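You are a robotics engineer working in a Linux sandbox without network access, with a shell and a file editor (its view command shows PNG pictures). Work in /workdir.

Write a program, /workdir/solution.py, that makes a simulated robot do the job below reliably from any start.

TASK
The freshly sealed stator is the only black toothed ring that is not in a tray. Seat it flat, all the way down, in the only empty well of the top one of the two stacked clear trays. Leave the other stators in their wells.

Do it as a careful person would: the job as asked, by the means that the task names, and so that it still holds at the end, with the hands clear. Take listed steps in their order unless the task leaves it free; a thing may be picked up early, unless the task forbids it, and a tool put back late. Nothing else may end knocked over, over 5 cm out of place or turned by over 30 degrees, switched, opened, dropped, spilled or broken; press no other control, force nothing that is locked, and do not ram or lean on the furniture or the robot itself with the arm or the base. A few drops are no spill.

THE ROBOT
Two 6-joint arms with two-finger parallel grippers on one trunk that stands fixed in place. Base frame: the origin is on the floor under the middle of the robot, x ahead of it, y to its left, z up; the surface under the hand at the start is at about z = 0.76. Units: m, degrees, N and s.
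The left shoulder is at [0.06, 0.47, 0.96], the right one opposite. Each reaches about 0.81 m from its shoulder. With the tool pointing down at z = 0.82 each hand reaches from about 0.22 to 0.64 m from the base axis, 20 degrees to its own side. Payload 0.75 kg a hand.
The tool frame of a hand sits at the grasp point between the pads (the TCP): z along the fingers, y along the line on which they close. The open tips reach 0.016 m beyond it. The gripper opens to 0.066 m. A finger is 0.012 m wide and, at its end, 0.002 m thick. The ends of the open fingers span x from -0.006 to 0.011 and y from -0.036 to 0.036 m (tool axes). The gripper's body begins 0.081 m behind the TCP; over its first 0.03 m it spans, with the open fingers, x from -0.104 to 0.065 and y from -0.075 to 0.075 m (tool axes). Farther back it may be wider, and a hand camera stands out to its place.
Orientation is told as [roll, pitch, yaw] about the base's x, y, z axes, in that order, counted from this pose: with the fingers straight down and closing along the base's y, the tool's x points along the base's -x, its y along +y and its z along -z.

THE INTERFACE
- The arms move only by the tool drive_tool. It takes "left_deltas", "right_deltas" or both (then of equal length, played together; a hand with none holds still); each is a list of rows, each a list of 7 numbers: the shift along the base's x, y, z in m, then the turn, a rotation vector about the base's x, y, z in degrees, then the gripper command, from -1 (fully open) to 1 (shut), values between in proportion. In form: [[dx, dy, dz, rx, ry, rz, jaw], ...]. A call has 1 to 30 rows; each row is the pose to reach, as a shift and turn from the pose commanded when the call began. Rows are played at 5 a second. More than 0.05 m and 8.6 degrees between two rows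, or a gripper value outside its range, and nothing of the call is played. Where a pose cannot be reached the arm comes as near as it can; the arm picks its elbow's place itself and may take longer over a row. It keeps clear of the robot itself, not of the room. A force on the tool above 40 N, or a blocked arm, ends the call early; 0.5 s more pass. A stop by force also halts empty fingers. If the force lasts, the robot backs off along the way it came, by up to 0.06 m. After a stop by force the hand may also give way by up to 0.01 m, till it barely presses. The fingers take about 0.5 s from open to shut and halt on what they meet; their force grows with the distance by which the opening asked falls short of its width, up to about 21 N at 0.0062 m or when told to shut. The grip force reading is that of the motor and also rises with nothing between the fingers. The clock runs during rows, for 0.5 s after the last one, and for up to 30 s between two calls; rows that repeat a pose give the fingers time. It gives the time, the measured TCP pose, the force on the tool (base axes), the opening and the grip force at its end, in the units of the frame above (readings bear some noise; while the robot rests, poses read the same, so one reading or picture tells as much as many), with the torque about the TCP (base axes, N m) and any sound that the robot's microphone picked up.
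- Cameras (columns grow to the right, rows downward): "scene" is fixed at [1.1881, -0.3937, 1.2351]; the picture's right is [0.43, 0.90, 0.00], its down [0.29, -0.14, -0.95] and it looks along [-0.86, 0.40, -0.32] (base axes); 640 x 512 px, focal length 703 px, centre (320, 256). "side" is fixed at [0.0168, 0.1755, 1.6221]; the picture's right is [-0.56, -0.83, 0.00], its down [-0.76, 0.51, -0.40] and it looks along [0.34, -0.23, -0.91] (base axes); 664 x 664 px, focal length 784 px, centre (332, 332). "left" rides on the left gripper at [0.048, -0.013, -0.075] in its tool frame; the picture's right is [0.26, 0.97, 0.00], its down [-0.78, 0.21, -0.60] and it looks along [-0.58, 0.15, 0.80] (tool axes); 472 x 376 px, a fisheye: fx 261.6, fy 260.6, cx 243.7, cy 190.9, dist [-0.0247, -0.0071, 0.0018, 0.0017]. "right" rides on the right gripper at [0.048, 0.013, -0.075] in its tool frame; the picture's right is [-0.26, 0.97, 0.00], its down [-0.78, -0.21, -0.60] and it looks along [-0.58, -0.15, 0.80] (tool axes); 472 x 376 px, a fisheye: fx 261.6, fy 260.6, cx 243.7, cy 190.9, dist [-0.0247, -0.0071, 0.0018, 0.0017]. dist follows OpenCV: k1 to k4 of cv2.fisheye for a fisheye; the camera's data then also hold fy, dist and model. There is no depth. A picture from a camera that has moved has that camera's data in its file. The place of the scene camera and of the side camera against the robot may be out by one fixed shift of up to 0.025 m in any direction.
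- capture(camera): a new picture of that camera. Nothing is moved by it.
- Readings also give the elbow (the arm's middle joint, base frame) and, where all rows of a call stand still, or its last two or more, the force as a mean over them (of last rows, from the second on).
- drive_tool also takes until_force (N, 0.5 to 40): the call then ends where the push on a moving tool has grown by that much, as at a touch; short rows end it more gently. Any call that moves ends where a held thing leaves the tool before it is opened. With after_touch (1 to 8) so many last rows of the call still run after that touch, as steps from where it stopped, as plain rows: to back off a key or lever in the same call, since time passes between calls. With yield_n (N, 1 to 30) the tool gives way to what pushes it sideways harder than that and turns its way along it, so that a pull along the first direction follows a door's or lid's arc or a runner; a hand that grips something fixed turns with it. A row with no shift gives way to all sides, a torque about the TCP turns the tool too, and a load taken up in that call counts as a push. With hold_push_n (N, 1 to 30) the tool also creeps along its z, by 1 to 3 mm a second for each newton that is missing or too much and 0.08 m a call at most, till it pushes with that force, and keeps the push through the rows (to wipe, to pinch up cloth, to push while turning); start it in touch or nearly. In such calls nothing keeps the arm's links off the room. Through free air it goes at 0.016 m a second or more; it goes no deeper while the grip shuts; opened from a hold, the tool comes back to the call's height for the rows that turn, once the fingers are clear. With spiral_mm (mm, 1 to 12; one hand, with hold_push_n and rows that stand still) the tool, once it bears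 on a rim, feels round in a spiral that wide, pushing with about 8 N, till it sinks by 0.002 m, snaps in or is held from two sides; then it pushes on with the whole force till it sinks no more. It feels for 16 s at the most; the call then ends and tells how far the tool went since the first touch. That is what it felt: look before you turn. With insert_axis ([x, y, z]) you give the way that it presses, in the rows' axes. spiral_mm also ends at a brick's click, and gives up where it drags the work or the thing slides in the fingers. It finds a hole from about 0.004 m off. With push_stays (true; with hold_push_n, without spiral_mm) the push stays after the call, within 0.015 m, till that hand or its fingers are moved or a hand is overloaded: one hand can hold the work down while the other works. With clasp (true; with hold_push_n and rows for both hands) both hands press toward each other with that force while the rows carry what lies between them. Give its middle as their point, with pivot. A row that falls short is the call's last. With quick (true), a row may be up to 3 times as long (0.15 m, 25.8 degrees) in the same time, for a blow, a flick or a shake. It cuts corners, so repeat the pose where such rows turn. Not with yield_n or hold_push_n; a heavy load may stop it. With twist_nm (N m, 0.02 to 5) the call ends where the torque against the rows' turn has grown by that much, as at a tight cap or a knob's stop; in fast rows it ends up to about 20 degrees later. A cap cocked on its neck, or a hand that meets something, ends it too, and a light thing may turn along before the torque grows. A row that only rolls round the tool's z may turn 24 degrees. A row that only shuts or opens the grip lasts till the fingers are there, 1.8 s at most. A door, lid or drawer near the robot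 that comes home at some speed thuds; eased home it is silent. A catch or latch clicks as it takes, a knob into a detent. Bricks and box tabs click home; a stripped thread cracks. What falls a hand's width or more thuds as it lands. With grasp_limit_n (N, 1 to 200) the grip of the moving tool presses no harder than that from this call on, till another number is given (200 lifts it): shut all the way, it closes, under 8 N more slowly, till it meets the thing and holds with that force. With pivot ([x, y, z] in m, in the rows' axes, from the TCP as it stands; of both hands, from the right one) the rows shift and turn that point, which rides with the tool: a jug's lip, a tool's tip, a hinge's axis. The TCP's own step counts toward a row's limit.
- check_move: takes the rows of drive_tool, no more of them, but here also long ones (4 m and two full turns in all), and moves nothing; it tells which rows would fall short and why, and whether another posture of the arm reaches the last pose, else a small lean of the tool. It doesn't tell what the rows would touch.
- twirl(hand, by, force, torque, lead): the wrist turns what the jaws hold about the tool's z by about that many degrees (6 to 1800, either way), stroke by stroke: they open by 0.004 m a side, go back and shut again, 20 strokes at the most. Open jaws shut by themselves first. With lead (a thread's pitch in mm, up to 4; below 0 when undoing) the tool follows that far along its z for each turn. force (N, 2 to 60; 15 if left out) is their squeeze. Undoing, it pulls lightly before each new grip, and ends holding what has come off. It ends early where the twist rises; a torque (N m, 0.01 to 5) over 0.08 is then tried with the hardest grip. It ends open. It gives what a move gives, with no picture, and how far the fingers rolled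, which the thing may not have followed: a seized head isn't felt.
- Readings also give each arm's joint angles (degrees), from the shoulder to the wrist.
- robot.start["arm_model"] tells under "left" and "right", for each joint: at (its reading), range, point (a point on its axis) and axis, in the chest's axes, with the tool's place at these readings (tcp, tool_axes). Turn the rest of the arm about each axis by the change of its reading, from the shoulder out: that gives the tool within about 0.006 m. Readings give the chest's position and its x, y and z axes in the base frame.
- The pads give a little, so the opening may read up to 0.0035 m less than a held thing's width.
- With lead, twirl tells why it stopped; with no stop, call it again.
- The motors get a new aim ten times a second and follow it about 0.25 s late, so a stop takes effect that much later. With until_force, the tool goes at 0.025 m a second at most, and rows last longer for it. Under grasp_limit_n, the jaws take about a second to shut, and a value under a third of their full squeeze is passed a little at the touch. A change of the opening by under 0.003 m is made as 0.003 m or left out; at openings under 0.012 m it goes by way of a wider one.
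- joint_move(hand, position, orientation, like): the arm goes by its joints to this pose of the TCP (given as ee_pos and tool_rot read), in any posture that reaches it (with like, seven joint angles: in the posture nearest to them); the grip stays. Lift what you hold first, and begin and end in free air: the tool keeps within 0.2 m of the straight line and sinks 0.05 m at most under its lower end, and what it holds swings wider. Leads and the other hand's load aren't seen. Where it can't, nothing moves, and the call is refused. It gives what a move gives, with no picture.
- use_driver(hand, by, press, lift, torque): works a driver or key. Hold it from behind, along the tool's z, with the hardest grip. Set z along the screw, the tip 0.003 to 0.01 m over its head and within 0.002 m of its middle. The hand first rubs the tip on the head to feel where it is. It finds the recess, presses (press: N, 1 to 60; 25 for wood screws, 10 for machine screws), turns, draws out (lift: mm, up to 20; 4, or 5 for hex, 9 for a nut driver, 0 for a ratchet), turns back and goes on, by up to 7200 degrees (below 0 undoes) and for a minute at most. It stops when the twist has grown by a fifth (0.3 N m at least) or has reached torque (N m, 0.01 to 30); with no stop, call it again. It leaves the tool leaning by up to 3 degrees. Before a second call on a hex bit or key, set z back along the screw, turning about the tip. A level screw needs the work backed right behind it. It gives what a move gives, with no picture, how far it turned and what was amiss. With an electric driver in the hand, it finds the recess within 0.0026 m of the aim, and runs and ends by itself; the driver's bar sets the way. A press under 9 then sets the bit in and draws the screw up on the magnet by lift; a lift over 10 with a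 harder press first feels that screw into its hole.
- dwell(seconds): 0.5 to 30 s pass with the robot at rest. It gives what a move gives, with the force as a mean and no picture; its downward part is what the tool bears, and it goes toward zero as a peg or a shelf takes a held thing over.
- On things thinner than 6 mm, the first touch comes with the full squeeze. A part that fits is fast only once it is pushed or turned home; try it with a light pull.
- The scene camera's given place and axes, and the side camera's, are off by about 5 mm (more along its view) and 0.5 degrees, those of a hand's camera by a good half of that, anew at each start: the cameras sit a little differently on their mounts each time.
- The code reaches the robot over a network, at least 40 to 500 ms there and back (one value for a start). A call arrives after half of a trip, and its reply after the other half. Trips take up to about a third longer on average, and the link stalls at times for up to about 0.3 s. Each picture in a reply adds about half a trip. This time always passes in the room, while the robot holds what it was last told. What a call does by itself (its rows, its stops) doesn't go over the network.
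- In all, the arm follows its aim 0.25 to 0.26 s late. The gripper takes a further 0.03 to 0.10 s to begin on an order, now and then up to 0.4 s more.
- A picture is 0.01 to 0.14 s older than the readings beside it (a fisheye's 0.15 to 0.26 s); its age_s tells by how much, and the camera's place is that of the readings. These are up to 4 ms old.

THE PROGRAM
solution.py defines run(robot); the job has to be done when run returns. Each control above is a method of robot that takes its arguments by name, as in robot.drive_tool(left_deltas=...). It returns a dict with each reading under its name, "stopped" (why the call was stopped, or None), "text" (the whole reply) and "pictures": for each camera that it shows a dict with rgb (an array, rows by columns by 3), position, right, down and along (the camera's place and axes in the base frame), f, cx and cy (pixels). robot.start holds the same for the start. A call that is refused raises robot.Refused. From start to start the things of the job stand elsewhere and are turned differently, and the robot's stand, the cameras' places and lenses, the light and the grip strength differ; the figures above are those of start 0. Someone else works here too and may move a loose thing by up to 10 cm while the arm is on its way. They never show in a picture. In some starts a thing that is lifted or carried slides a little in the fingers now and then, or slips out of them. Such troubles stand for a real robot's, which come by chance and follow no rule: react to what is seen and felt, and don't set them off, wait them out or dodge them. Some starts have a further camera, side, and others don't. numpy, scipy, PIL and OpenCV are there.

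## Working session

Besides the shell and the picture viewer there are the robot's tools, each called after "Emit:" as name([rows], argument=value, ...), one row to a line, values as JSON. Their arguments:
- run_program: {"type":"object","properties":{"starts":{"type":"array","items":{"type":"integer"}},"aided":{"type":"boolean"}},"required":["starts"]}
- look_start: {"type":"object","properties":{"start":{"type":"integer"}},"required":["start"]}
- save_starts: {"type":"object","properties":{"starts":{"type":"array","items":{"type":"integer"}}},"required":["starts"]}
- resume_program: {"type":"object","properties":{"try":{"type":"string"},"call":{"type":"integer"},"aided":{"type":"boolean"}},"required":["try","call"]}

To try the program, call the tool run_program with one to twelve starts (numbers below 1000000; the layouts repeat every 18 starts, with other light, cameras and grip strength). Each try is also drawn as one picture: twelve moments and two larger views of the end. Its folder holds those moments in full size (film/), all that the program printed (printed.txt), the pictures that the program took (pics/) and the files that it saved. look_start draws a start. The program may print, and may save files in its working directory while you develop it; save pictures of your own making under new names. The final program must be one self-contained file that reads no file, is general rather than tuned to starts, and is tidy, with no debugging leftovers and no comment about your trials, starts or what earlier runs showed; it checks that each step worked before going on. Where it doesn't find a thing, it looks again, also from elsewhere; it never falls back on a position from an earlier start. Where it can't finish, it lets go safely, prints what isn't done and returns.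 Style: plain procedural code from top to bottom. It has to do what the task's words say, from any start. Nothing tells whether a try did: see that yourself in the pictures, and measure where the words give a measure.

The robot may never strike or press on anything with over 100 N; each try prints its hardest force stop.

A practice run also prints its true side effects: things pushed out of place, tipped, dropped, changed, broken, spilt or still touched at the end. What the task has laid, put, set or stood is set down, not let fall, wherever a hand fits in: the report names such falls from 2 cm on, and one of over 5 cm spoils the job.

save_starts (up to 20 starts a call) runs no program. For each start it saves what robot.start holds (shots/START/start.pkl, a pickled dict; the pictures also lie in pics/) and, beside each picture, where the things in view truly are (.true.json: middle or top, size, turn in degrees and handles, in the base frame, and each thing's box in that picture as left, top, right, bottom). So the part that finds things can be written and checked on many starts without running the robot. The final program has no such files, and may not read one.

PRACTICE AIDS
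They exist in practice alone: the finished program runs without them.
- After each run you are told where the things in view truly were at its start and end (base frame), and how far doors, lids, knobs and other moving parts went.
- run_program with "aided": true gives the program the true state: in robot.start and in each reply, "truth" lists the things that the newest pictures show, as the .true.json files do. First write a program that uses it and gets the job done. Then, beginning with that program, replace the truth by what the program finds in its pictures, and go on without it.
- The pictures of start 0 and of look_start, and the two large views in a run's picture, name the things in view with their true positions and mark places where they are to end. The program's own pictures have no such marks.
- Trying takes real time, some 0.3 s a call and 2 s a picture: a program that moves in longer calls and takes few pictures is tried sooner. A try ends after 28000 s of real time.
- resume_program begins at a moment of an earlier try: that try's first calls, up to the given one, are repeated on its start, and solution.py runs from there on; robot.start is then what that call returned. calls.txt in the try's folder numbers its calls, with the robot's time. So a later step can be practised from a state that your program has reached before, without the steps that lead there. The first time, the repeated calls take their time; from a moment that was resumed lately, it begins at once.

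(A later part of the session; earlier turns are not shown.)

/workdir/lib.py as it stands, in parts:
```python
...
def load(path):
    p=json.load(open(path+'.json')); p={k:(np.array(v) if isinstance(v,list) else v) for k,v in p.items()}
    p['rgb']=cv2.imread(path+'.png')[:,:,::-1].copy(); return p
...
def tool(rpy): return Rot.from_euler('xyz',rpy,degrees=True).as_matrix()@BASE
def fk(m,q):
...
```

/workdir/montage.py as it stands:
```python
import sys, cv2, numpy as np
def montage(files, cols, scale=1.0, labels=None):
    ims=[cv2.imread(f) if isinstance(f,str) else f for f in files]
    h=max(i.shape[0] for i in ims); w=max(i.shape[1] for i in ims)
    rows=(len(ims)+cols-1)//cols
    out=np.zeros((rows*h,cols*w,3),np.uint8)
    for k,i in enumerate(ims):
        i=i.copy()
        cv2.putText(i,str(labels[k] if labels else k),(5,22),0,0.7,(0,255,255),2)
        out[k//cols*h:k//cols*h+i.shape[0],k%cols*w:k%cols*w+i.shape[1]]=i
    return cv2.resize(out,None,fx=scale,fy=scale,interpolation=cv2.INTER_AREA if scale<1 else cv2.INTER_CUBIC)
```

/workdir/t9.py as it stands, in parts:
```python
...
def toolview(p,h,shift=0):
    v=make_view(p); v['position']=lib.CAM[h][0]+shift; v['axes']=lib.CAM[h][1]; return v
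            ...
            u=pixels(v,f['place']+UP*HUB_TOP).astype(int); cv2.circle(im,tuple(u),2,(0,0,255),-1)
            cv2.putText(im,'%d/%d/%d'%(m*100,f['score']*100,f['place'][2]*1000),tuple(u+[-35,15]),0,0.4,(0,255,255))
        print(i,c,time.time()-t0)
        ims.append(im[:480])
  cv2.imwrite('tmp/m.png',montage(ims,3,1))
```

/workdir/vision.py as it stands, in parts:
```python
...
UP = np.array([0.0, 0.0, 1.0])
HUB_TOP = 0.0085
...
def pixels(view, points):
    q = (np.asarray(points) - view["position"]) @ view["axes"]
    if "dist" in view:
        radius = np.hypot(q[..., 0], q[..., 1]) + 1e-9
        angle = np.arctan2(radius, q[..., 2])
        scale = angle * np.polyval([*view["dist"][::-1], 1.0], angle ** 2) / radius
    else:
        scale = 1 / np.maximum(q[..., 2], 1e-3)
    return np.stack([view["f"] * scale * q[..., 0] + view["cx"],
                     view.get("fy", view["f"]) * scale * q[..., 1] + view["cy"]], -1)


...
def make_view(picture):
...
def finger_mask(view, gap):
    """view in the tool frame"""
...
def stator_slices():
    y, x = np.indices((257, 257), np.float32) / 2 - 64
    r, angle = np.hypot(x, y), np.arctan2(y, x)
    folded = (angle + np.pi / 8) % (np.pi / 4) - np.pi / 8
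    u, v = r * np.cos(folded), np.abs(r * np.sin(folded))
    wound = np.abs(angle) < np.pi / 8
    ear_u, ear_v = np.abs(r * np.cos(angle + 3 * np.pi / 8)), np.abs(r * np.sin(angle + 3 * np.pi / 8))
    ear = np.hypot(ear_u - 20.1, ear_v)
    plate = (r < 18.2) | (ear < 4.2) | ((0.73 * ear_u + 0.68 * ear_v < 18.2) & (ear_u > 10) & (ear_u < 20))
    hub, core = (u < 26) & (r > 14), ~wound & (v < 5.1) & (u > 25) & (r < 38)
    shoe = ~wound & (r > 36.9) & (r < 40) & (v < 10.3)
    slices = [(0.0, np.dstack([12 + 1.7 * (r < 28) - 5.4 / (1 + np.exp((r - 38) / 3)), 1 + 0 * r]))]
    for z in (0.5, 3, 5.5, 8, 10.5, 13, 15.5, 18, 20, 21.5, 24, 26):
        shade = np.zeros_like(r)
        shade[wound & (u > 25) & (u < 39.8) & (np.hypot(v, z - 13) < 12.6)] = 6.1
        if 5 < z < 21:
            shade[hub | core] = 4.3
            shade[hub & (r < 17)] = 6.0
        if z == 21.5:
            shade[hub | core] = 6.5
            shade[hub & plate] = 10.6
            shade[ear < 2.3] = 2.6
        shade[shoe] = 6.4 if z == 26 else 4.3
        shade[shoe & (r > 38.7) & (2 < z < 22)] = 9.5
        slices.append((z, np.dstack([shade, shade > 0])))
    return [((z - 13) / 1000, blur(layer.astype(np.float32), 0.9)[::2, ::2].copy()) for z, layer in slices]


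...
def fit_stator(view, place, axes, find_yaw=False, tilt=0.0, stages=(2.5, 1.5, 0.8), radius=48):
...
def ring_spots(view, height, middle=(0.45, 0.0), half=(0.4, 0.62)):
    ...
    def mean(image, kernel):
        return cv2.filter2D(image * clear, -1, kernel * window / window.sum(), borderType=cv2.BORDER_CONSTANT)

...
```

```bash
cd /workdir; cat > t10.py <<'EOF'
from vision import *; import lib,pickle,time; from montage import montage
from t9 import toolview
np.set_printoptions(linewidth=200,suppress=True,precision=2)
def kabsch(A,B):
    a,b=A.mean(0),B.mean(0); U,S,Vt=np.linalg.svd((B-b).T@(A-a)); D=np.diag([1,1,np.linalg.det(U@Vt)]); R=U@D@Vt
    s=(S*np.diag(D)).sum()/((A-a)**2).sum(); return s,R,b-s*R@a
ims=[]
for st in (0,7,13):
    L=pickle.load(open(f'runs/004_start{st}/log.pkl','rb'))
    T={}
    for e in L:
        for t in e['truth']:
            if 'bare' in t['name'] and t['centre'][2]>0.79: T[tuple(np.round(np.array(t['centre'][:2])/0.02))]=np.array(t['centre'])
    T=np.array(list(T.values()))
    for e in L[12:16]:
        v=make_view(e['pic']); v['clear']*=1-finger_mask(toolview(e['pic'],'right'),0.066)
        A=[];B=[]; im=v['rgb'][:,:,::-1].copy()
        for m,p in ring_spots(v,0.81):
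            f=fit_stator(v,p-UP*HUB_TOP,np.eye(3),True)
            d=np.linalg.norm(T[:,:2]-f['place'][:2],axis=1)
            u=pixels(v,f['place']+UP*HUB_TOP).astype(int); cv2.circle(im,tuple(u),2,(0,0,255),-1)
            cv2.putText(im,'%d/%d/%d'%(m*100,f['score']*100,f['place'][2]*1000),tuple(u+[-35,15]),0,0.4,(0,255,255))
            if f['score']>0.55 and d.min()<0.04 and f['cover']>0.8: A.append(f['place']); B.append(T[d.argmin()])
        ims.append(im)
        A=np.array(A);B=np.array(B)
        if len(A)>=3:
            s,R,t=kabsch(A,B); print(st,len(A),'scale',round(s,4),'rot',Rotation.from_matrix(R).as_rotvec(degrees=True),'res',((s*A@R.T+t-B)*1000).std(0),'cam shift',(s*R@v['position']+t-v['position'])*1000)
cv2.imwrite('tmp/m.png',montage(ims,4,1))
EOF
python3 t10.py
```

```text
0 8 scale 0.9875 rot [-2.22  2.46  1.44] res [4.24 2.26 4.44] cam shift [ 9.73  3.59 10.5 ]
0 7 scale 0.9756 rot [-1.1   2.27  1.73] res [1.27 0.76 2.08] cam shift [7.31 0.41 4.76]
0 6 scale 0.9718 rot [0.15 1.6  1.89] res [0.86 0.76 0.81] cam shift [ 3.52 -8.    4.63]
0 4 scale 0.9712 rot [-1.73  0.5   2.11] res [0.35 0.25 0.47] cam shift [-1.32 -2.7  -1.39]
7 7 scale 0.9991 rot [-1.41  1.4   0.52] res [4.72 3.   5.15] cam shift [ 9.01  7.06 19.57]
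7 4 scale 0.9714 rot [ 0.37 -3.06  0.41] res [0.55 0.78 1.07] cam shift [-17.25  -5.58  10.6 ]
7 7 scale 0.9754 rot [ 0.13 -0.5   0.38] res [0.35 0.39 0.9 ] cam shift [-0.9  -3.15  8.39]
7 4 scale 0.9782 rot [-0.76 -0.91  1.25] res [0.21 0.23 0.23] cam shift [-6.04 -0.45  5.36]
13 7 scale 0.9709 rot [ 0.26  0.37 -0.89] res [0.47 0.62 1.3 ] cam shift [-3.1  -8.66  7.56]
13 6 scale 0.968 rot [-1.01  0.38 -0.84] res [0.35 0.21 0.51] cam shift [-2.51 -1.85  7.04]
13 6 scale 0.9742 rot [-0.02  1.29 -0.75] res [0.81 0.74 0.5 ] cam shift [ 2.77 -6.31  9.98]
13 4 scale 0.9768 rot [-1.08  0.12 -0.87] res [0.33 0.21 0.31] cam shift [-3.87  0.9   4.02]
```

View /workdir/tmp/m.png

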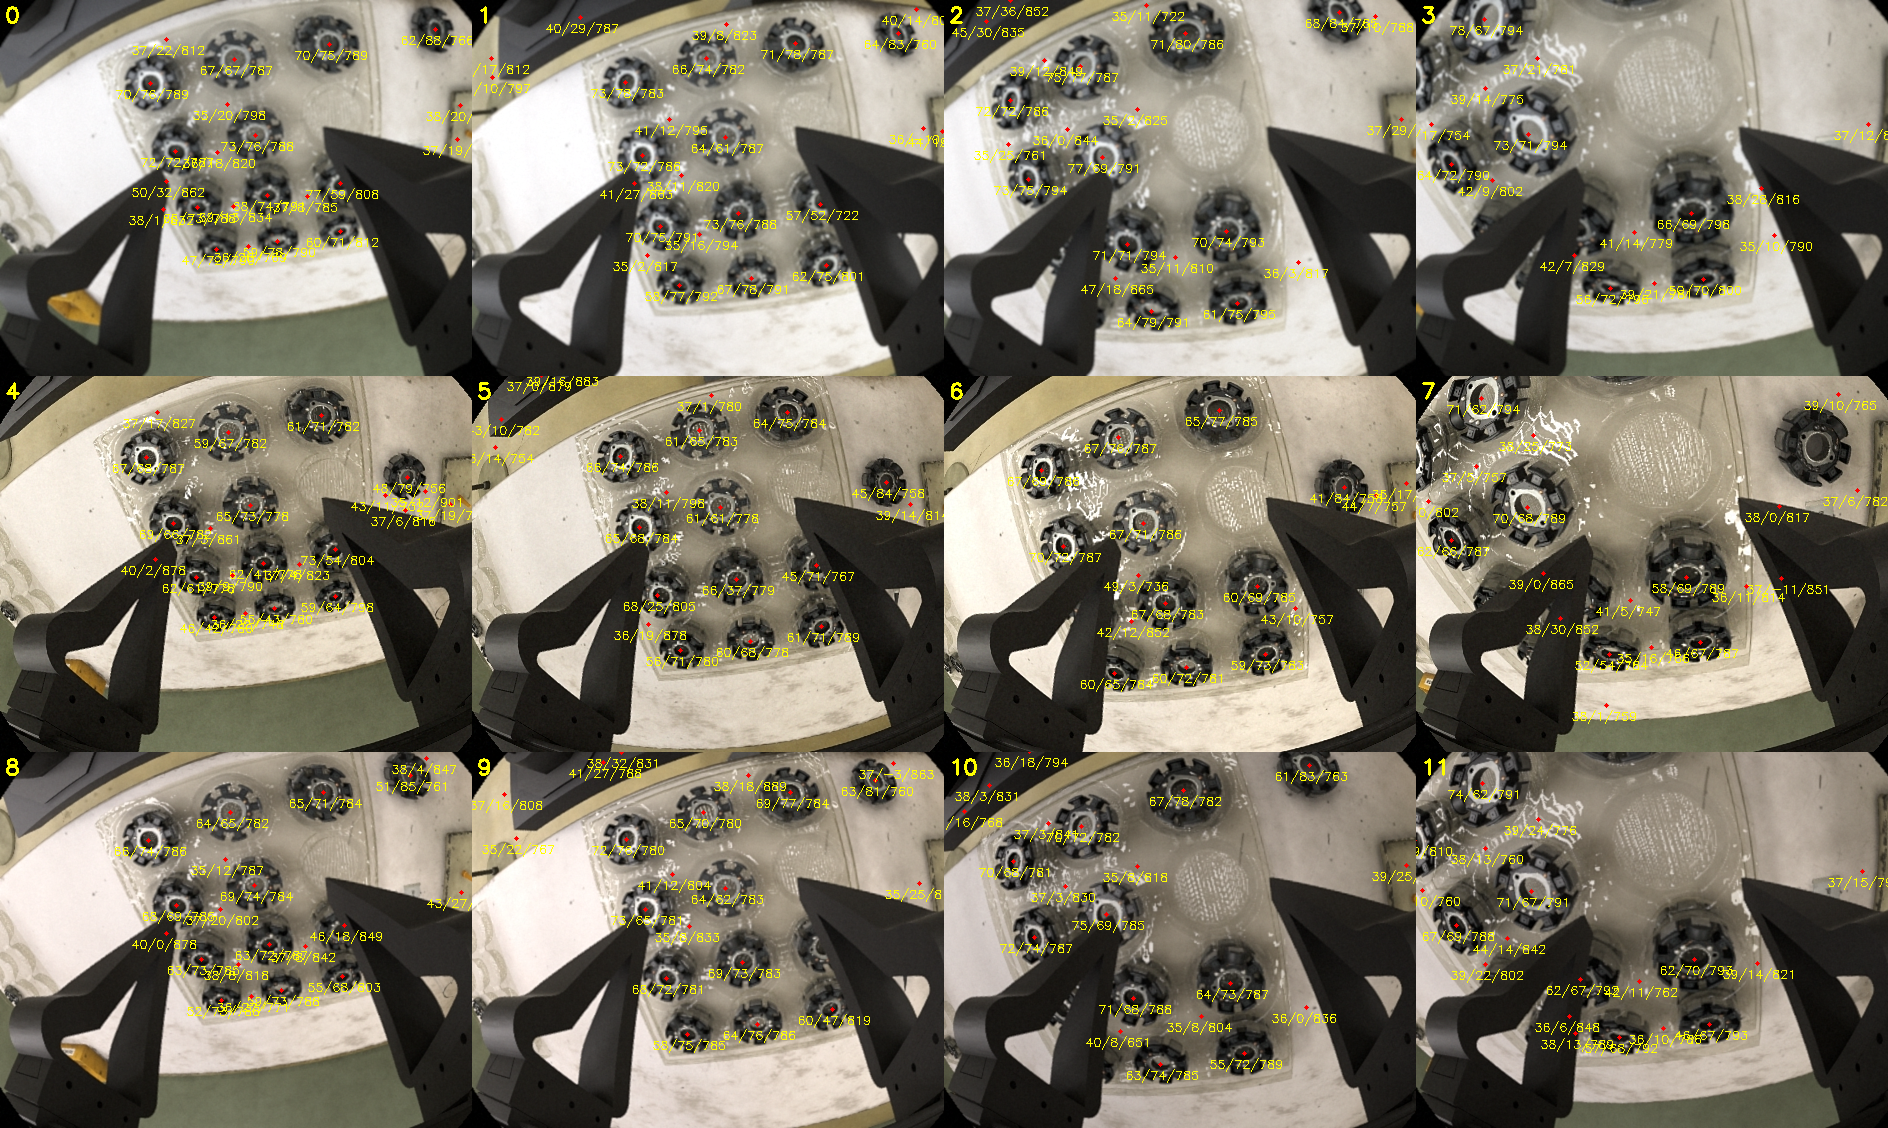

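```bash
cd /workdir; cat t4.py; ls runs/003_start2; cat runs/003_start2/solution.py | head -60; python3 t4.py | head -90
```

```text
from lib import *; from montage import montage
# back-project the median finger picture onto the inner face planes
CAM={'left':(np.array([0.0482,-0.013,-0.075]),np.array([[0.2563,0.9667,0],[-0.7753,0.2056,-0.5973],[-0.5773,0.1531,0.802]]).T),
 'right':(np.array([0.0482,0.013,-0.0745]),np.array([[-0.2563,0.9667,0],[-0.7753,-0.2056,-0.5973],[-0.5773,-0.1531,0.802]]).T)}
ims=[]
for h in CAM:
    st=[]
    for i in range(18):
        p=pickle.load(open(f'shots/{i}/start.pkl','rb'))['pictures'][h]; g=p['rgb'].mean(2); st.append(g/np.percentile(g,85))
    med=np.median(st,0); c,A=CAM[h]
    for sg in (-1,1):
        X,Z=np.meshgrid(np.arange(-0.03,0.03,0.000125),np.arange(-0.06,0.025,0.000125))
        uv=pix(p,(np.stack([X,0*X+sg*0.033,Z],-1)-c)@A).astype(np.float32)
        o=cv2.remap(med.astype(np.float32),uv[...,0],uv[...,1],cv2.INTER_CUBIC)
        o=cv2.cvtColor((np.clip(o,0,1)**0.45*255).astype(np.uint8),cv2.COLOR_GRAY2BGR)
        for x in range(0,480,80): cv2.line(o,(x,0),(x,680),(0,160,0) if x!=240 else (0,0,255))
        for z in range(0,680,80): cv2.line(o,(0,z),(480,z),(0,160,0) if z!=480 else (0,0,255))
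        ims.append(o)
cv2.imwrite('tmp/m.png',montage(ims,4))
calls.txt
film
film.png
log.pkl
pics
printed.txt
solution.py
import numpy as np, pickle
from scipy.spatial.transform import Rotation as Rot

def run(robot):
    log=[]
    s=robot.start
    cmd={h:[np.array(s[h+'_ee_pos']),Rot.from_euler('xyz',s[h+'_tool_rot'],degrees=True)] for h in ('left','right')}
    def go(h,p,rpy,jaw=-1,hold=2,**k):
        p=np.array(p,float);R=Rot.from_euler('xyz',rpy,degrees=True)
        d=p-cmd[h][0]; w=(R*cmd[h][1].inv()).as_rotvec(degrees=True)
        n=int(max(np.ceil(np.linalg.norm(d)/0.025),np.ceil(np.linalg.norm(w)/6),2))
        rows=[list(d*(i+1)/n)+list(w*(i+1)/n)+[jaw] for i in range(n)]
        rows+= [rows[-1]]*hold
        r=robot.drive_tool(**{h+'_deltas':rows},**k)
        cmd[h]=[p,R]
        log.append((h,p,rpy,{k:v for k,v in r.items() if k!='pictures'}))
        return r
    rng=np.random.default_rng(0)
    go('left',[0.3,0.3,1.0],[0,0,0])
    for c in ([0.36,-0.13,0.93],[0.28,0.0,0.92]):
        c=np.array(c)
        for i in range(25):
            go('right',c+rng.uniform(-1,1,3)*0.03,rng.uniform(-1,1,3)*[6,6,20]+[0,0,30])
    p=np.array([0.38,-0.12,0.93])
    for ax in range(3):
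        for sg in (1,-1):
            for i in range(10):
                p=p+np.eye(3)[ax]*sg*0.003
                go('right',p,[0,0,0])
    for i in range(4): go('right',p,[0,0,0],hold=10)
    go('right',[0.3,-0.3,1.0],[0,0,0])
    for c in ([0.3,0.1,0.93],):
        c=np.array(c)
        for i in range(25):
            go('left',c+rng.uniform(-1,1,3)*0.03,rng.uniform(-1,1,3)*[6,6,20]+[0,0,-30])
    for h,sg in (('right',1),('left',-1)):
      for tgt in ([0.3,0.08,0.79],[0.3,0.12,0.79],[0.45,0.0,0.82],[0.5,-0.05,0.82],[0.3,0.06,0.92],[0.3,0.06,1.0]):
        d=np.array(tgt)*[1,sg,1]-cmd[h][0]
        print(h,tgt,robot.check_move(**{h+'_deltas':[list(d)+[0,0,0,-1]]}))
    pickle.dump((s['arm_model'],log),open('log.pkl','wb'))
```

```bash
cd /workdir; python3 -c "
import pickle
s=pickle.load(open('shots/0/start.pkl','rb'))
import pprint; pprint.pprint(s['arm_model'],width=200)
print(s['text'])
"; cat runs/004_start0/printed.txt | tail -40; head -30 runs/004_start0/calls.txt
```

```text
{'left': {'at': [50.56, 9.65, 0.0, 80.75, 0.13, 90.26, 50.48],
          'axis': [[0.0, 0.0, -1.0], [0.7723, 0.6352, 0.0], [0.0, 0.0, 0.0], [0.7723, 0.6352, 0.0], [-0.6352, 0.7723, 0.0069], [0.7723, 0.6352, -0.0023], [0.0091, -0.0075, 0.9999]],
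          'point': [[0.06, 0.47, -0.048], [0.06, 0.47, 0.0], [0.06, 0.47, 0.0], [0.1292, 0.3858, 0.2858], [0.2563, 0.2314, 0.2844], [0.3198, 0.1541, 0.2837], [0.3188, 0.1549, 0.179]],
          'range': [[-175.0, 175.0], [-104.0, 70.0], [0.0, 0.0], [2.0, 178.0], [-175.0, 175.0], [-105.0, 126.0], [-175.0, 175.0]],
          'slides': [False, False, False, False, False, False, False],
          'tcp': [0.3181, 0.1556, 0.084],
          'tool_axes': [[-1.0, 0.0007, 0.0083], [0.0008, 1.0, 0.0074], [-0.0083, 0.0075, -0.9999]]},
 'right': {'at': [52.27, 18.98, 0.0, 65.87, 0.03, 95.98, 52.14],
           'axis': [[0.0, 0.0, 1.0], [-0.7909, 0.612, 0.0], [0.0, 0.0, 0.0], [-0.7909, 0.612, 0.0], [0.6095, 0.7877, 0.0897], [-0.7909, 0.6119, 0.0006], [-0.0094, -0.0112, -0.9999]],
           'point': [[0.06, -0.47, -0.0481], [0.06, -0.47, 0.0], [0.06, -0.47, 0.0], [0.1542, -0.3483, 0.2643], [0.2761, -0.1907, 0.2822], [0.337, -0.112, 0.2912], [0.336, -0.1131, 0.1865]],
           'range': [[-175.0, 175.0], [-104.0, 70.0], [0.0, 0.0], [2.0, 178.0], [-175.0, 175.0], [-105.0, 126.0], [-175.0, 175.0]],
           'slides': [False, False, False, False, False, False, False],
           'tcp': [0.3352, -0.1142, 0.0915],
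           'tool_axes': [[-1.0, -0.0014, 0.0086], [-0.0015, 0.9999, -0.0112], [-0.0086, -0.0112, -0.9999]]}}
time: 0.0
left_ee_pos: [0.3181, 0.1555, 1.0439]
left_tool_rot: [0.4, 0.5, -0.1]
left_force: [1.2, 0.7, 0.7]
left_wrist_torque: [-0.01, 0.02, 0.01]
left_finger_gap: 0.0659
left_finger_force: 0.1
left_joint angles: [50.6, 9.6, 0.0, 80.7, 0.1, 90.3, 50.5]
left_elbow: [0.1291, 0.386, 1.2461]
right_ee_pos: [0.3354, -0.1144, 1.0514]
right_tool_rot: [-0.6, 0.5, 0.1]
right_force: [0.2, 0.5, 0.8]
right_wrist_torque: [-0.03, -0.02, 0.03]
right_finger_gap: 0.0659
right_finger_force: 0.1
right_joint angles: [52.3, 19.0, 0.0, 65.9, 0.0, 96.0, 52.1]
right_elbow: [0.154, -0.3481, 1.224]
chest position: [0.0001, 0.0, 0.9599]
chest axes: [[1.0, -0.0002, 0.0], [0.0002, 1.0, 0.0], [0.0, 0.0, 1.0]]
 left [0.267, 0.091, 0.9234] [-0.3, -0.4, 0.1] F [0.0, -0.3, 6.2] gap 0.0659 0.0
 left [0.2658, 0.1105, 0.8541] [0.1, -0.1, -0.3] F [0.6, -3.5, 6.8] gap 0.0659 0.0
 left [0.2669, 0.116, 0.8178] [0.1, 0.4, -19.8] F [1.9, -2.8, 7.0] gap 0.0659 0.0
 left [0.266, 0.0665, 0.8162] [-0.1, 0.1, -60.3] F [-7.1, 15.5, 0.6] gap 0.0659 0.1
 left [0.2754, 0.091, 0.8207] [0.6, -24.9, 0.0] F [3.2, -15.1, -7.1] gap 0.0659 0.0
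 left [0.2661, 0.0918, 0.8234] [0.4, 20.0, 30.4] F [-11.1, 12.5, 2.8] gap 0.0659 0.0
 left [0.2694, 0.0907, 0.8227] [-21.2, 0.8, -90.0] F [-8.7, 12.3, 1.8] gap 0.0659 0.0
 left [0.2698, 0.2216, 0.8197] [0.0, 0.3, -44.5] F [-2.9, 2.9, 5.5] gap 0.0659 0.1
 left [0.2696, 0.2216, 0.8194] [0.2, 0.3, -44.7] F [1.5, -1.0, 4.9] gap 0.05 0.1
 left [0.269, 0.221, 0.8189] [0.0, 0.1, -44.7] F [2.4, -4.0, 4.6] gap 0.04 0.0
 left [0.2688, 0.2211, 0.8186] [0.1, 0.1, -44.6] F [1.9, -0.8, 4.9] gap 0.027 0.1
 left [0.2684, 0.222, 0.8185] [0.1, 0.4, -44.6] F [-5.2, 6.0, 2.1] gap 0.0 16.3
 right [0.3012, -0.2037, 1.0688] [-0.3, -0.1, -0.1] F [-9.2, -9.9, -8.8] gap 0.0659 0.0
 right [0.4017, -0.2031, 1.064] [-0.3, 20.6, -0.2] F [14.6, 11.0, 6.3] gap 0.0659 0.2
 right [0.4012, -0.1035, 0.9885] [0.1, 19.5, -0.2] F [-22.4, -19.5, -8.4] gap 0.0659 0.0
 right [0.3986, -0.1035, 0.9181] [0.0, 0.1, 0.2] F [15.4, 16.4, 0.1] gap 0.0659 0.0
 right [0.4008, -0.079, 0.8779] [-0.1, -0.4, -0.1] F [-13.0, -15.4, -0.9] gap 0.0659 0.1
 right [0.4003, -0.128, 0.8799] [0.3, -0.1, 0.1] F [10.8, 10.6, -4.4] gap 0.0659 0.1
 right [0.3979, -0.104, 0.8796] [-0.1, 0.3, 45.7] F [-8.7, -12.1, 0.9] gap 0.0659 0.0
 right [0.3999, -0.1043, 0.8719] [-0.8, 0.1, -44.7] F [13.2, 14.8, -2.8] gap 0.0659 0.0
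 right [0.3994, -0.104, 0.8775] [0.0, 25.2, 0.1] F [-5.0, -4.2, 3.0] gap 0.0659 0.1
 right [0.3994, -0.1033, 0.8587] [0.0, -20.0, 0.0] F [10.6, 14.9, -3.8] gap 0.0659 0.1
 right [0.3681, -0.0033, 0.8804] [0.2, 0.2, 30.3] F [-8.5, -13.7, -0.2] gap 0.0659 0.1
 right [0.3682, -0.0031, 0.8803] [0.3, 0.1, 30.3] F [-10.3, -14.8, -0.7] gap 0.05 0.0
 right [0.3682, -0.003, 0.8803] [0.3, 0.1, 30.3] F [-9.7, -14.3, 0.0] gap 0.04 0.1
 right [0.3683, -0.003, 0.8803] [0.3, 0.1, 30.3] F [-9.1, -14.4, 0.1] gap 0.027 0.0
 right [0.3683, -0.0029, 0.8802] [0.3, 0.1, 30.3] F [-9.6, -14.5, -0.7] gap 0.0 16.8
1 2.8 s drive_tool
2 4.9 s drive_tool
3 6.0 s drive_tool
4 6.1 s capture
5 7.7 s drive_tool
6 7.8 s capture
7 9.4 s drive_tool
8 9.6 s capture
9 11.7 s drive_tool
10 12.8 s drive_tool
11 13.0 s capture
12 15.9 s drive_tool
13 17.0 s drive_tool
14 17.2 s capture
15 19.7 s drive_tool
16 20.8 s drive_tool
17 20.9 s capture
18 25.5 s drive_tool
19 25.7 s capture
20 29.4 s drive_tool
21 30.5 s drive_tool
22 32.8 s drive_tool
23 33.9 s drive_tool
24 35.3 s drive_tool
25 35.5 s capture
26 37.2 s drive_tool
27 37.4 s capture
28 39.2 s drive_tool
29 39.3 s capture
30 40.9 s drive_tool
```

```bash
cd /workdir; cat > t11.py <<'EOF'
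from lib import *
np.set_printoptions(linewidth=200,suppress=True,precision=2)
import matplotlib; matplotlib.use('Agg'); import matplotlib.pyplot as plt
fig,ax=plt.subplots(4,6,figsize=(20,12))
for n,st in enumerate((2,5)):
  M,log=pickle.load(open(f'runs/003_start{st}/log.pkl','rb'))
  for hh in ('right','left'):
    Ls=[];Ts=[];Q=[]
    for h,p,rpy,r in log:
        if h!=hh or r['stopped']: continue
        q=np.array(r[h+'_joint angles']); P,R,J=fk(M[h],q)
        e=np.r_[p-r[h+'_ee_pos'],Rot.from_matrix(tool(rpy)@tool(r[h+'_tool_rot']).T).as_rotvec()]
        if np.linalg.norm(e[:3])>0.03: continue
        Ls.append(np.degrees(np.linalg.solve(J,e))); Ts.append(J.T@np.r_[r[h+'_force'],r[h+'_wrist_torque']]); Q.append(q[[0,1,3,4,5,6]])
    Ls=np.array(Ls);Ts=np.array(Ts);Q=np.array(Q); dQ=np.vstack([np.zeros(6),np.diff(Q,axis=0)])
    for j in range(6):
        ax[2*n,j].plot(Ts[:,j],Ls[:,j],'.'); ax[2*n+1,j].plot(np.clip(dQ[:,j],-5,5),Ls[:,j],'.')
        k=np.polyfit(Ts[:,j],Ls[:,j],1); print(st,hh,j,k,np.std(Ls[:,j]-np.polyval(k,Ts[:,j])).round(2),np.percentile(Ls[:,j],[10,90]))
plt.tight_layout(); plt.savefig('tmp/m.png',dpi=80)
EOF
python3 t11.py
```

```text
Traceback (most recent call last):
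  File "/workdir/t11.py", line 3, in <module>
    import matplotlib; matplotlib.use('Agg'); import matplotlib.pyplot as plt
    ^^^^^^^^^^^^^^^^^
ModuleNotFoundError: No module named 'matplotlib'
```

```bash
cd /workdir; cat > t11.py <<'EOF'
from lib import *
from montage import montage
np.set_printoptions(linewidth=200,suppress=True,precision=2)
def sc(x,y,im=None,col=(255,255,255),xr=None,yr=1.8):
    if im is None: im=np.zeros((240,300,3),np.uint8); cv2.line(im,(150,0),(150,240),(80,80,80)); cv2.line(im,(0,120),(300,120),(80,80,80))
    for a,b in zip(x,y): cv2.circle(im,(int(150+145*a/xr),int(120-115*b/yr)),2,col,-1)
    return im
ims=[]
for n,st in enumerate((2,5)):
  M,log=pickle.load(open(f'runs/003_start{st}/log.pkl','rb'))
  A=[None]*12
  for hh in ('right','left'):
    Ls=[];Ts=[];Q=[]
    for h,p,rpy,r in log:
        if h!=hh or r['stopped']: continue
        q=np.array(r[h+'_joint angles']); P,R,J=fk(M[h],q)
        e=np.r_[p-r[h+'_ee_pos'],Rot.from_matrix(tool(rpy)@tool(r[h+'_tool_rot']).T).as_rotvec()]
        if np.linalg.norm(e[:3])>0.03: continue
        Ls.append(np.degrees(np.linalg.solve(J,e))); Ts.append(J.T@np.r_[r[h+'_force'],r[h+'_wrist_torque']]); Q.append(q[[0,1,3,4,5,6]])
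    Ls=np.array(Ls);Ts=np.array(Ts);Q=np.array(Q); dQ=np.vstack([np.zeros(6),np.diff(Q,axis=0)])
    for j in range(6):
        c=(0,255,255) if hh=='left' else (255,200,100)
        A[j]=sc(Ts[:,j],Ls[:,j],A[j],c,xr=5 if j<3 else 1); A[6+j]=sc(np.clip(dQ[:,j],-5,5),Ls[:,j],A[6+j],c,xr=5)
        k=np.polyfit(Ts[:,j],Ls[:,j],1); print(st,hh,j,k,np.std(Ls[:,j]-np.polyval(k,Ts[:,j])).round(2),np.percentile(Ls[:,j],[10,90]))
  ims+=A
cv2.imwrite('tmp/m.png',montage(ims,6))
EOF
python3 t11.py
```

```text
2 right 0 [-0.18  0.06] 0.15 [-0.15  0.27]
2 right 1 [ 0.14 -0.47] 0.91 [-1.43  0.91]
2 right 2 [-0.09 -0.83] 0.32 [-1.53 -0.22]
2 right 3 [-0.44 -0.26] 0.25 [-0.68 -0.07]
2 right 4 [0.06 0.31] 0.3 [-0.11  0.73]
2 right 5 [-3.37  0.08] 0.24 [-0.28  0.44]
2 left 0 [-0.24  0.41] 0.17 [0.13 0.64]
2 left 1 [ 0.01 -0.01] 0.89 [-0.91  1.26]
2 left 2 [-0.09 -0.73] 0.24 [-1.18 -0.23]
2 left 3 [-0.35 -0.79] 0.3 [-1.14 -0.4 ]
2 left 4 [0.03 0.01] 0.29 [-0.43  0.35]
2 left 5 [0.61 0.67] 0.25 [0.38 1.04]
5 right 0 [-0.18  0.17] 0.17 [-0.02  0.43]
5 right 1 [ 0.12 -0.42] 0.92 [-1.4   0.87]
5 right 2 [-0.08 -0.35] 0.35 [-1.02  0.34]
5 right 3 [ 0.02 -0.4 ] 0.29 [-0.9  -0.19]
5 right 4 [0.04 0.06] 0.33 [-0.38  0.47]
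5 right 5 [-2.64  0.33] 0.22 [0.06 0.59]
5 left 0 [-0.13  0.18] 0.19 [-0.11  0.42]
5 left 1 [-0.04 -0.31] 0.95 [-1.35  1.17]
5 left 2 [-0.12 -0.77] 0.39 [-1.47 -0.05]
5 left 3 [ 0.17 -0.43] 0.26 [-0.77 -0.06]
5 left 4 [0.04 0.26] 0.44 [-0.25  0.66]
5 left 5 [-1.24  0.34] 0.26 [-0.02  0.77]
```

View /workdir/tmp/m.png

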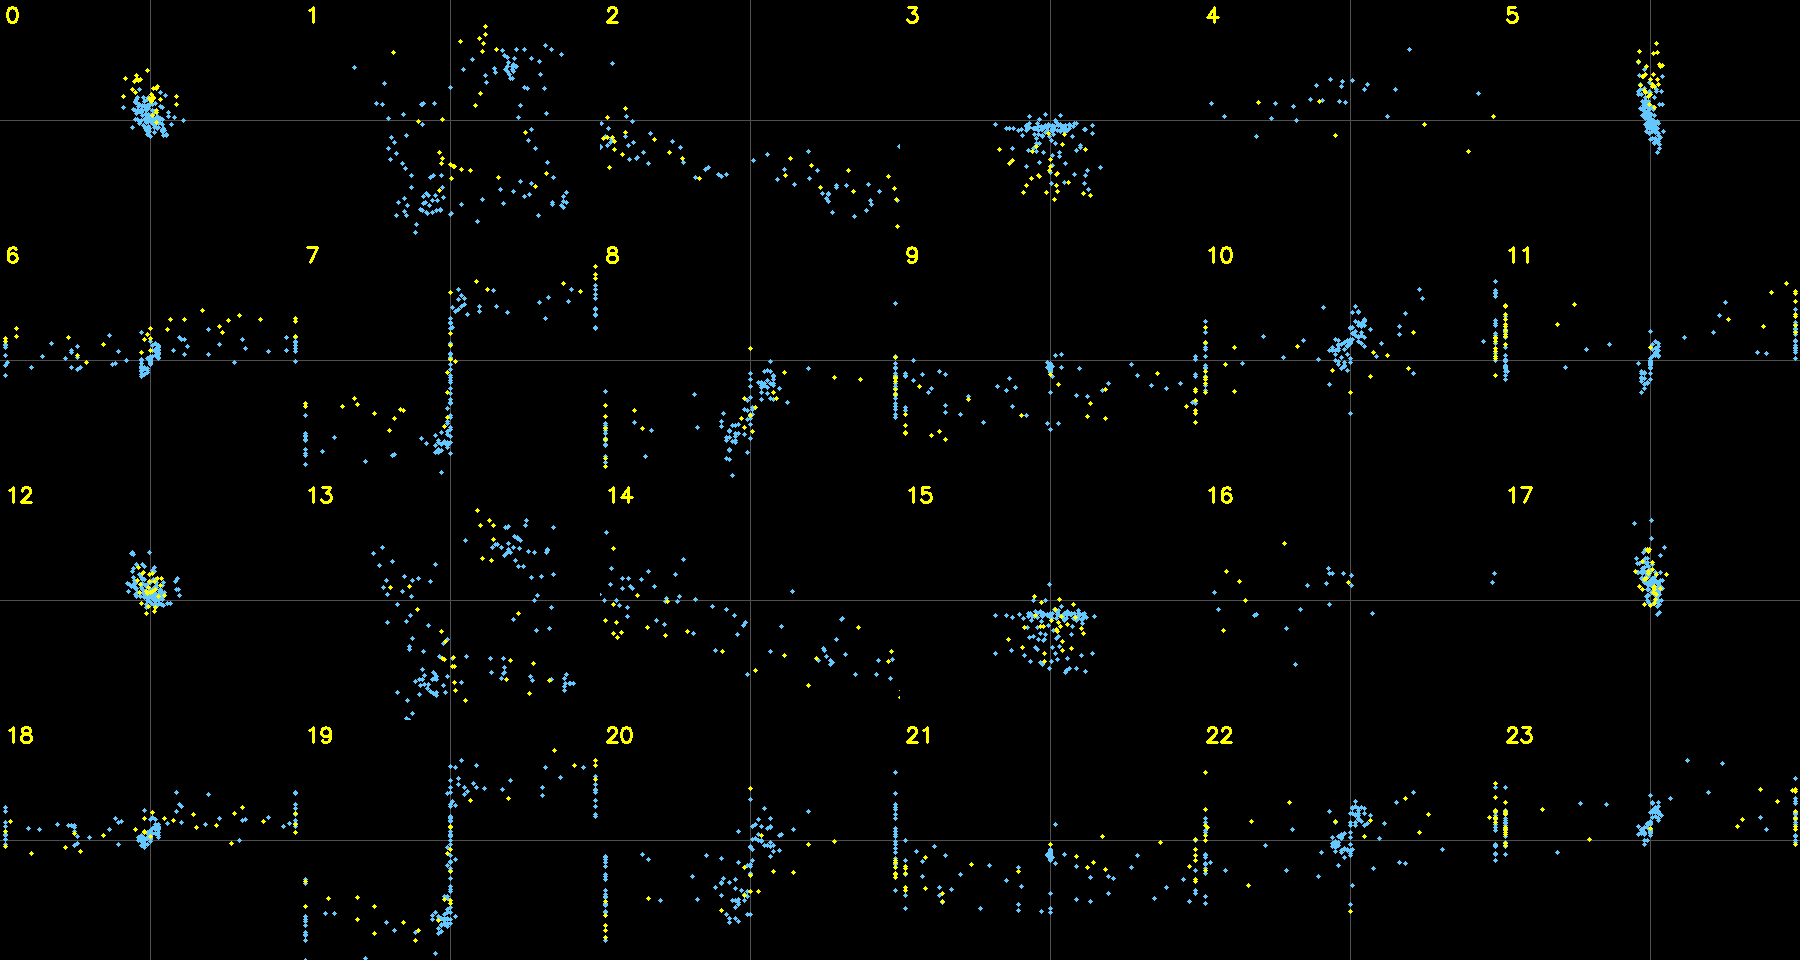

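```bash
cd /workdir; python3 - <<'EOF'
import re
s=open('vision.py').read()
s=s.replace('''    y, x = np.indices((257, 257), np.float32) / 2 - 64
''','''    y, x = (np.indices((257, 257), np.float32) / 2 - 64) / 0.973
''')
open('vision.py','w').write(s)
EOF
cat > t12.py <<'EOF'
from vision import *; import lib,pickle,time; from montage import montage
from t9 import toolview
np.set_printoptions(linewidth=200,suppress=True,precision=2)
def kabsch(A,B):
    a,b=A.mean(0),B.mean(0); U,S,Vt=np.linalg.svd((B-b).T@(A-a)); D=np.diag([1,1,np.linalg.det(U@Vt)]); R=U@D@Vt
    s=(S*np.diag(D)).sum()/((A-a)**2).sum(); return s,R,b-s*R@a
for st in (0,7,13):
    L=pickle.load(open(f'runs/004_start{st}/log.pkl','rb'))
    T={}
    for e in L:
        for t in e['truth']:
            if 'bare' in t['name'] and t['centre'][2]>0.79: T[tuple(np.round(np.array(t['centre'][:2])/0.02))]=np.array(t['centre'])
    T=np.array(list(T.values()))
    for e in L[:7]:
        v=make_view(e['pic']); v['clear']*=1-finger_mask(toolview(e['pic'],'left'),0.066)
        sp=ring_spots(v,0.782)
        fs=[fit_stator(v,p-UP*HUB_TOP,np.eye(3),True) for m,p in sp[:3]]
        if not fs: print('none'); continue
        f=max(fs,key=lambda f:f['score'])
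        f=fit_stator(v,f['place'],f['axes'],tilt=1,stages=(1.2,0.8,0.6))
        print(st,'single',e['S']['left_tool_rot'],f['place']*1000,np.degrees(f['axes'][:2,2]),round(f['score'],2),round(f['cover'],2))
    for e in L[13:18]:
        v=make_view(e['pic']); v['clear']*=1-finger_mask(toolview(e['pic'],'right'),0.066)
        A=[];B=[];N=[]
        for m,p in ring_spots(v,0.81):
            if m<0.5: continue
            f=fit_stator(v,p-UP*HUB_TOP,np.eye(3),True)
            d=np.linalg.norm(T[:,:2]-f['place'][:2],axis=1)
            if f['score']>0.55 and d.min()<0.04 and f['cover']>0.8:
                f=fit_stator(v,f['place'],f['axes'],tilt=1,stages=(1.2,0.8,0.6))
                A.append(f['place']); B.append(T[d.argmin()]); N.append(np.degrees(f['axes'][:2,2]))
        A=np.array(A);B=np.array(B)
        if len(A)>=3:
            s,R,t=kabsch(A,B); print(st,len(A),'scale',round(s,4),'normal',np.degrees(R[2,:2]),'res',((s*A@R.T+t-B)*1000).std(0),'singles',np.round(N,1).tolist())
EOF
python3 t12.py
```

```text
0 single [-0.3, -0.4, 0.1] [267.14  74.64 769.09] [-1.07  1.8 ] 0.79 1.0
0 single [0.1, -0.1, -0.3] [266.14  77.75 770.22] [-2.05  3.2 ] 0.84 0.92
0 single [0.1, 0.4, -19.8] [265.2   78.5  770.25] [-2.35  3.16] 0.75 0.77
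0 single [-0.1, 0.1, -60.3] [389.16 159.19 770.8 ] [-8.8  -8.93] 0.2 0.66
0 single [0.6, -24.9, 0.0] [263.23  79.08 771.88] [-0.63  3.28] 0.81 0.86
0 single [0.4, 20.0, 30.4] [387.13 257.85 768.57] [  2.97 -10.42] 0.13 0.64
0 single [-21.2, 0.8, -90.0] [265.4   80.23 768.  ] [-0.33  2.72] 0.79 0.93
0 7 scale 0.981 normal [-0.7  -0.26] res [1.46 0.83 2.12] singles [[-1.4, 1.2], [-0.6, -0.8], [-0.7, -0.5], [-2.2, 1.6], [3.5, 0.3], [-8.7, 1.9], [-7.0, -4.1]]
0 5 scale 0.9831 normal [-0.79 -0.91] res [1.08 0.42 1.28] singles [[1.0, 3.2], [-1.3, 2.6], [-0.6, 0.4], [-0.9, 0.2], [-3.1, -0.6]]
0 4 scale 0.9872 normal [-0.84 -1.48] res [0.11 0.23 0.12] singles [[-1.9, 3.3], [-3.2, -1.5], [-0.7, 0.6], [-2.1, -1.2]]
0 3 scale 0.9912 normal [-1.51 -0.54] res [0.34 1.22 0.  ] singles [[-2.0, 3.5], [-0.3, 0.3], [-4.5, -2.4]]
7 single [0.2, 0.0, -0.1] [384.9   37.09 767.6 ] [-3.6  -1.55] 0.85 1.0
7 single [0.9, 0.7, 0.1] [458.29  42.99 770.43] [-3.03 -0.12] 0.82 0.89
7 single [0.0, 0.0, -20.1] [457.14  43.37 770.83] [-2.73  0.23] 0.8 1.0
7 single [0.0, -0.1, -60.3] [456.98  44.71 771.26] [-4.22  0.16] 0.75 0.61
7 single [0.2, -25.2, -0.2] [457.33  38.39 769.76] [-2.71  1.31] 0.74 0.98
7 single [0.1, 19.8, 30.5] [455.5   43.19 769.5 ] [-2.49 -2.24] 0.82 0.74
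7 single [-20.3, 0.5, -90.2] [458.57  46.68 770.81] [-3.65  1.2 ] 0.73 0.54
7 4 scale 0.9899 normal [ 0.18 -0.15] res [0.46 0.31 0.17] singles [[1.7, 2.0], [1.7, -1.2], [8.1, -1.3], [2.2, -0.4]]
7 6 scale 0.9919 normal [ 0.47 -0.67] res [0.78 0.48 1.73] singles [[-0.2, 2.4], [1.8, 3.2], [2.9, 2.0], [2.0, 0.1], [2.6, 0.6], [-1.0, -0.6]]
7 3 scale 0.9932 normal [ 0.99 -0.97] res [0.04 0.17 0.  ] singles [[0.4, 3.3], [1.8, 1.9], [-1.8, -0.5]]
7 3 scale 0.9971 normal [0.16 0.41] res [0.25 1.16 0.  ] singles [[0.1, 4.1], [-1.7, -1.0], [2.2, 2.0]]
13 single [0.0, 0.0, -0.1] [271.31  -2.27 768.31] [-3.95 -1.1 ] 0.85 1.0
13 single [-0.2, 0.0, -0.1] [267.88  -3.05 769.09] [-3.41 -1.67] 0.78 0.96
13 single [-0.1, 0.0, -19.5] [266.3   -2.63 770.02] [-2.64 -0.79] 0.8 0.85
13 single [-0.1, 0.2, -60.1] [269.62  -2.16 770.44] [-2.97 -0.29] 0.85 0.97
13 single [-0.3, -25.1, 0.1] [273.88   2.3  772.33] [-2.08 -1.11] 0.82 0.98
13 single [0.1, 20.1, 30.1] [419.05 118.87 756.74] [-2.95 -8.65] 0.15 0.72
13 single [-20.4, 0.8, -90.2] [275.54   5.45 769.6 ] [-1.8   0.67] 0.8 0.89
13 6 scale 0.9873 normal [-0.45 -1.51] res [0.54 0.3  0.97] singles [[-0.2, 1.1], [-0.0, -1.7], [0.1, -0.8], [-2.1, 0.8], [3.1, -1.2], [-10.5, 0.0]]
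13 6 scale 0.9861 normal [-0.71 -0.74] res [1.15 0.73 1.44] singles [[-1.6, 0.6], [1.3, 3.1], [-0.1, 2.4], [0.7, -0.3], [-0.8, -0.1], [-2.9, -0.7]]
13 3 scale 0.9927 normal [-1.82 -0.25] res [0.27 0.72 0.  ] singles [[-1.6, 4.6], [0.1, 1.2], [-2.2, -0.8]]
```

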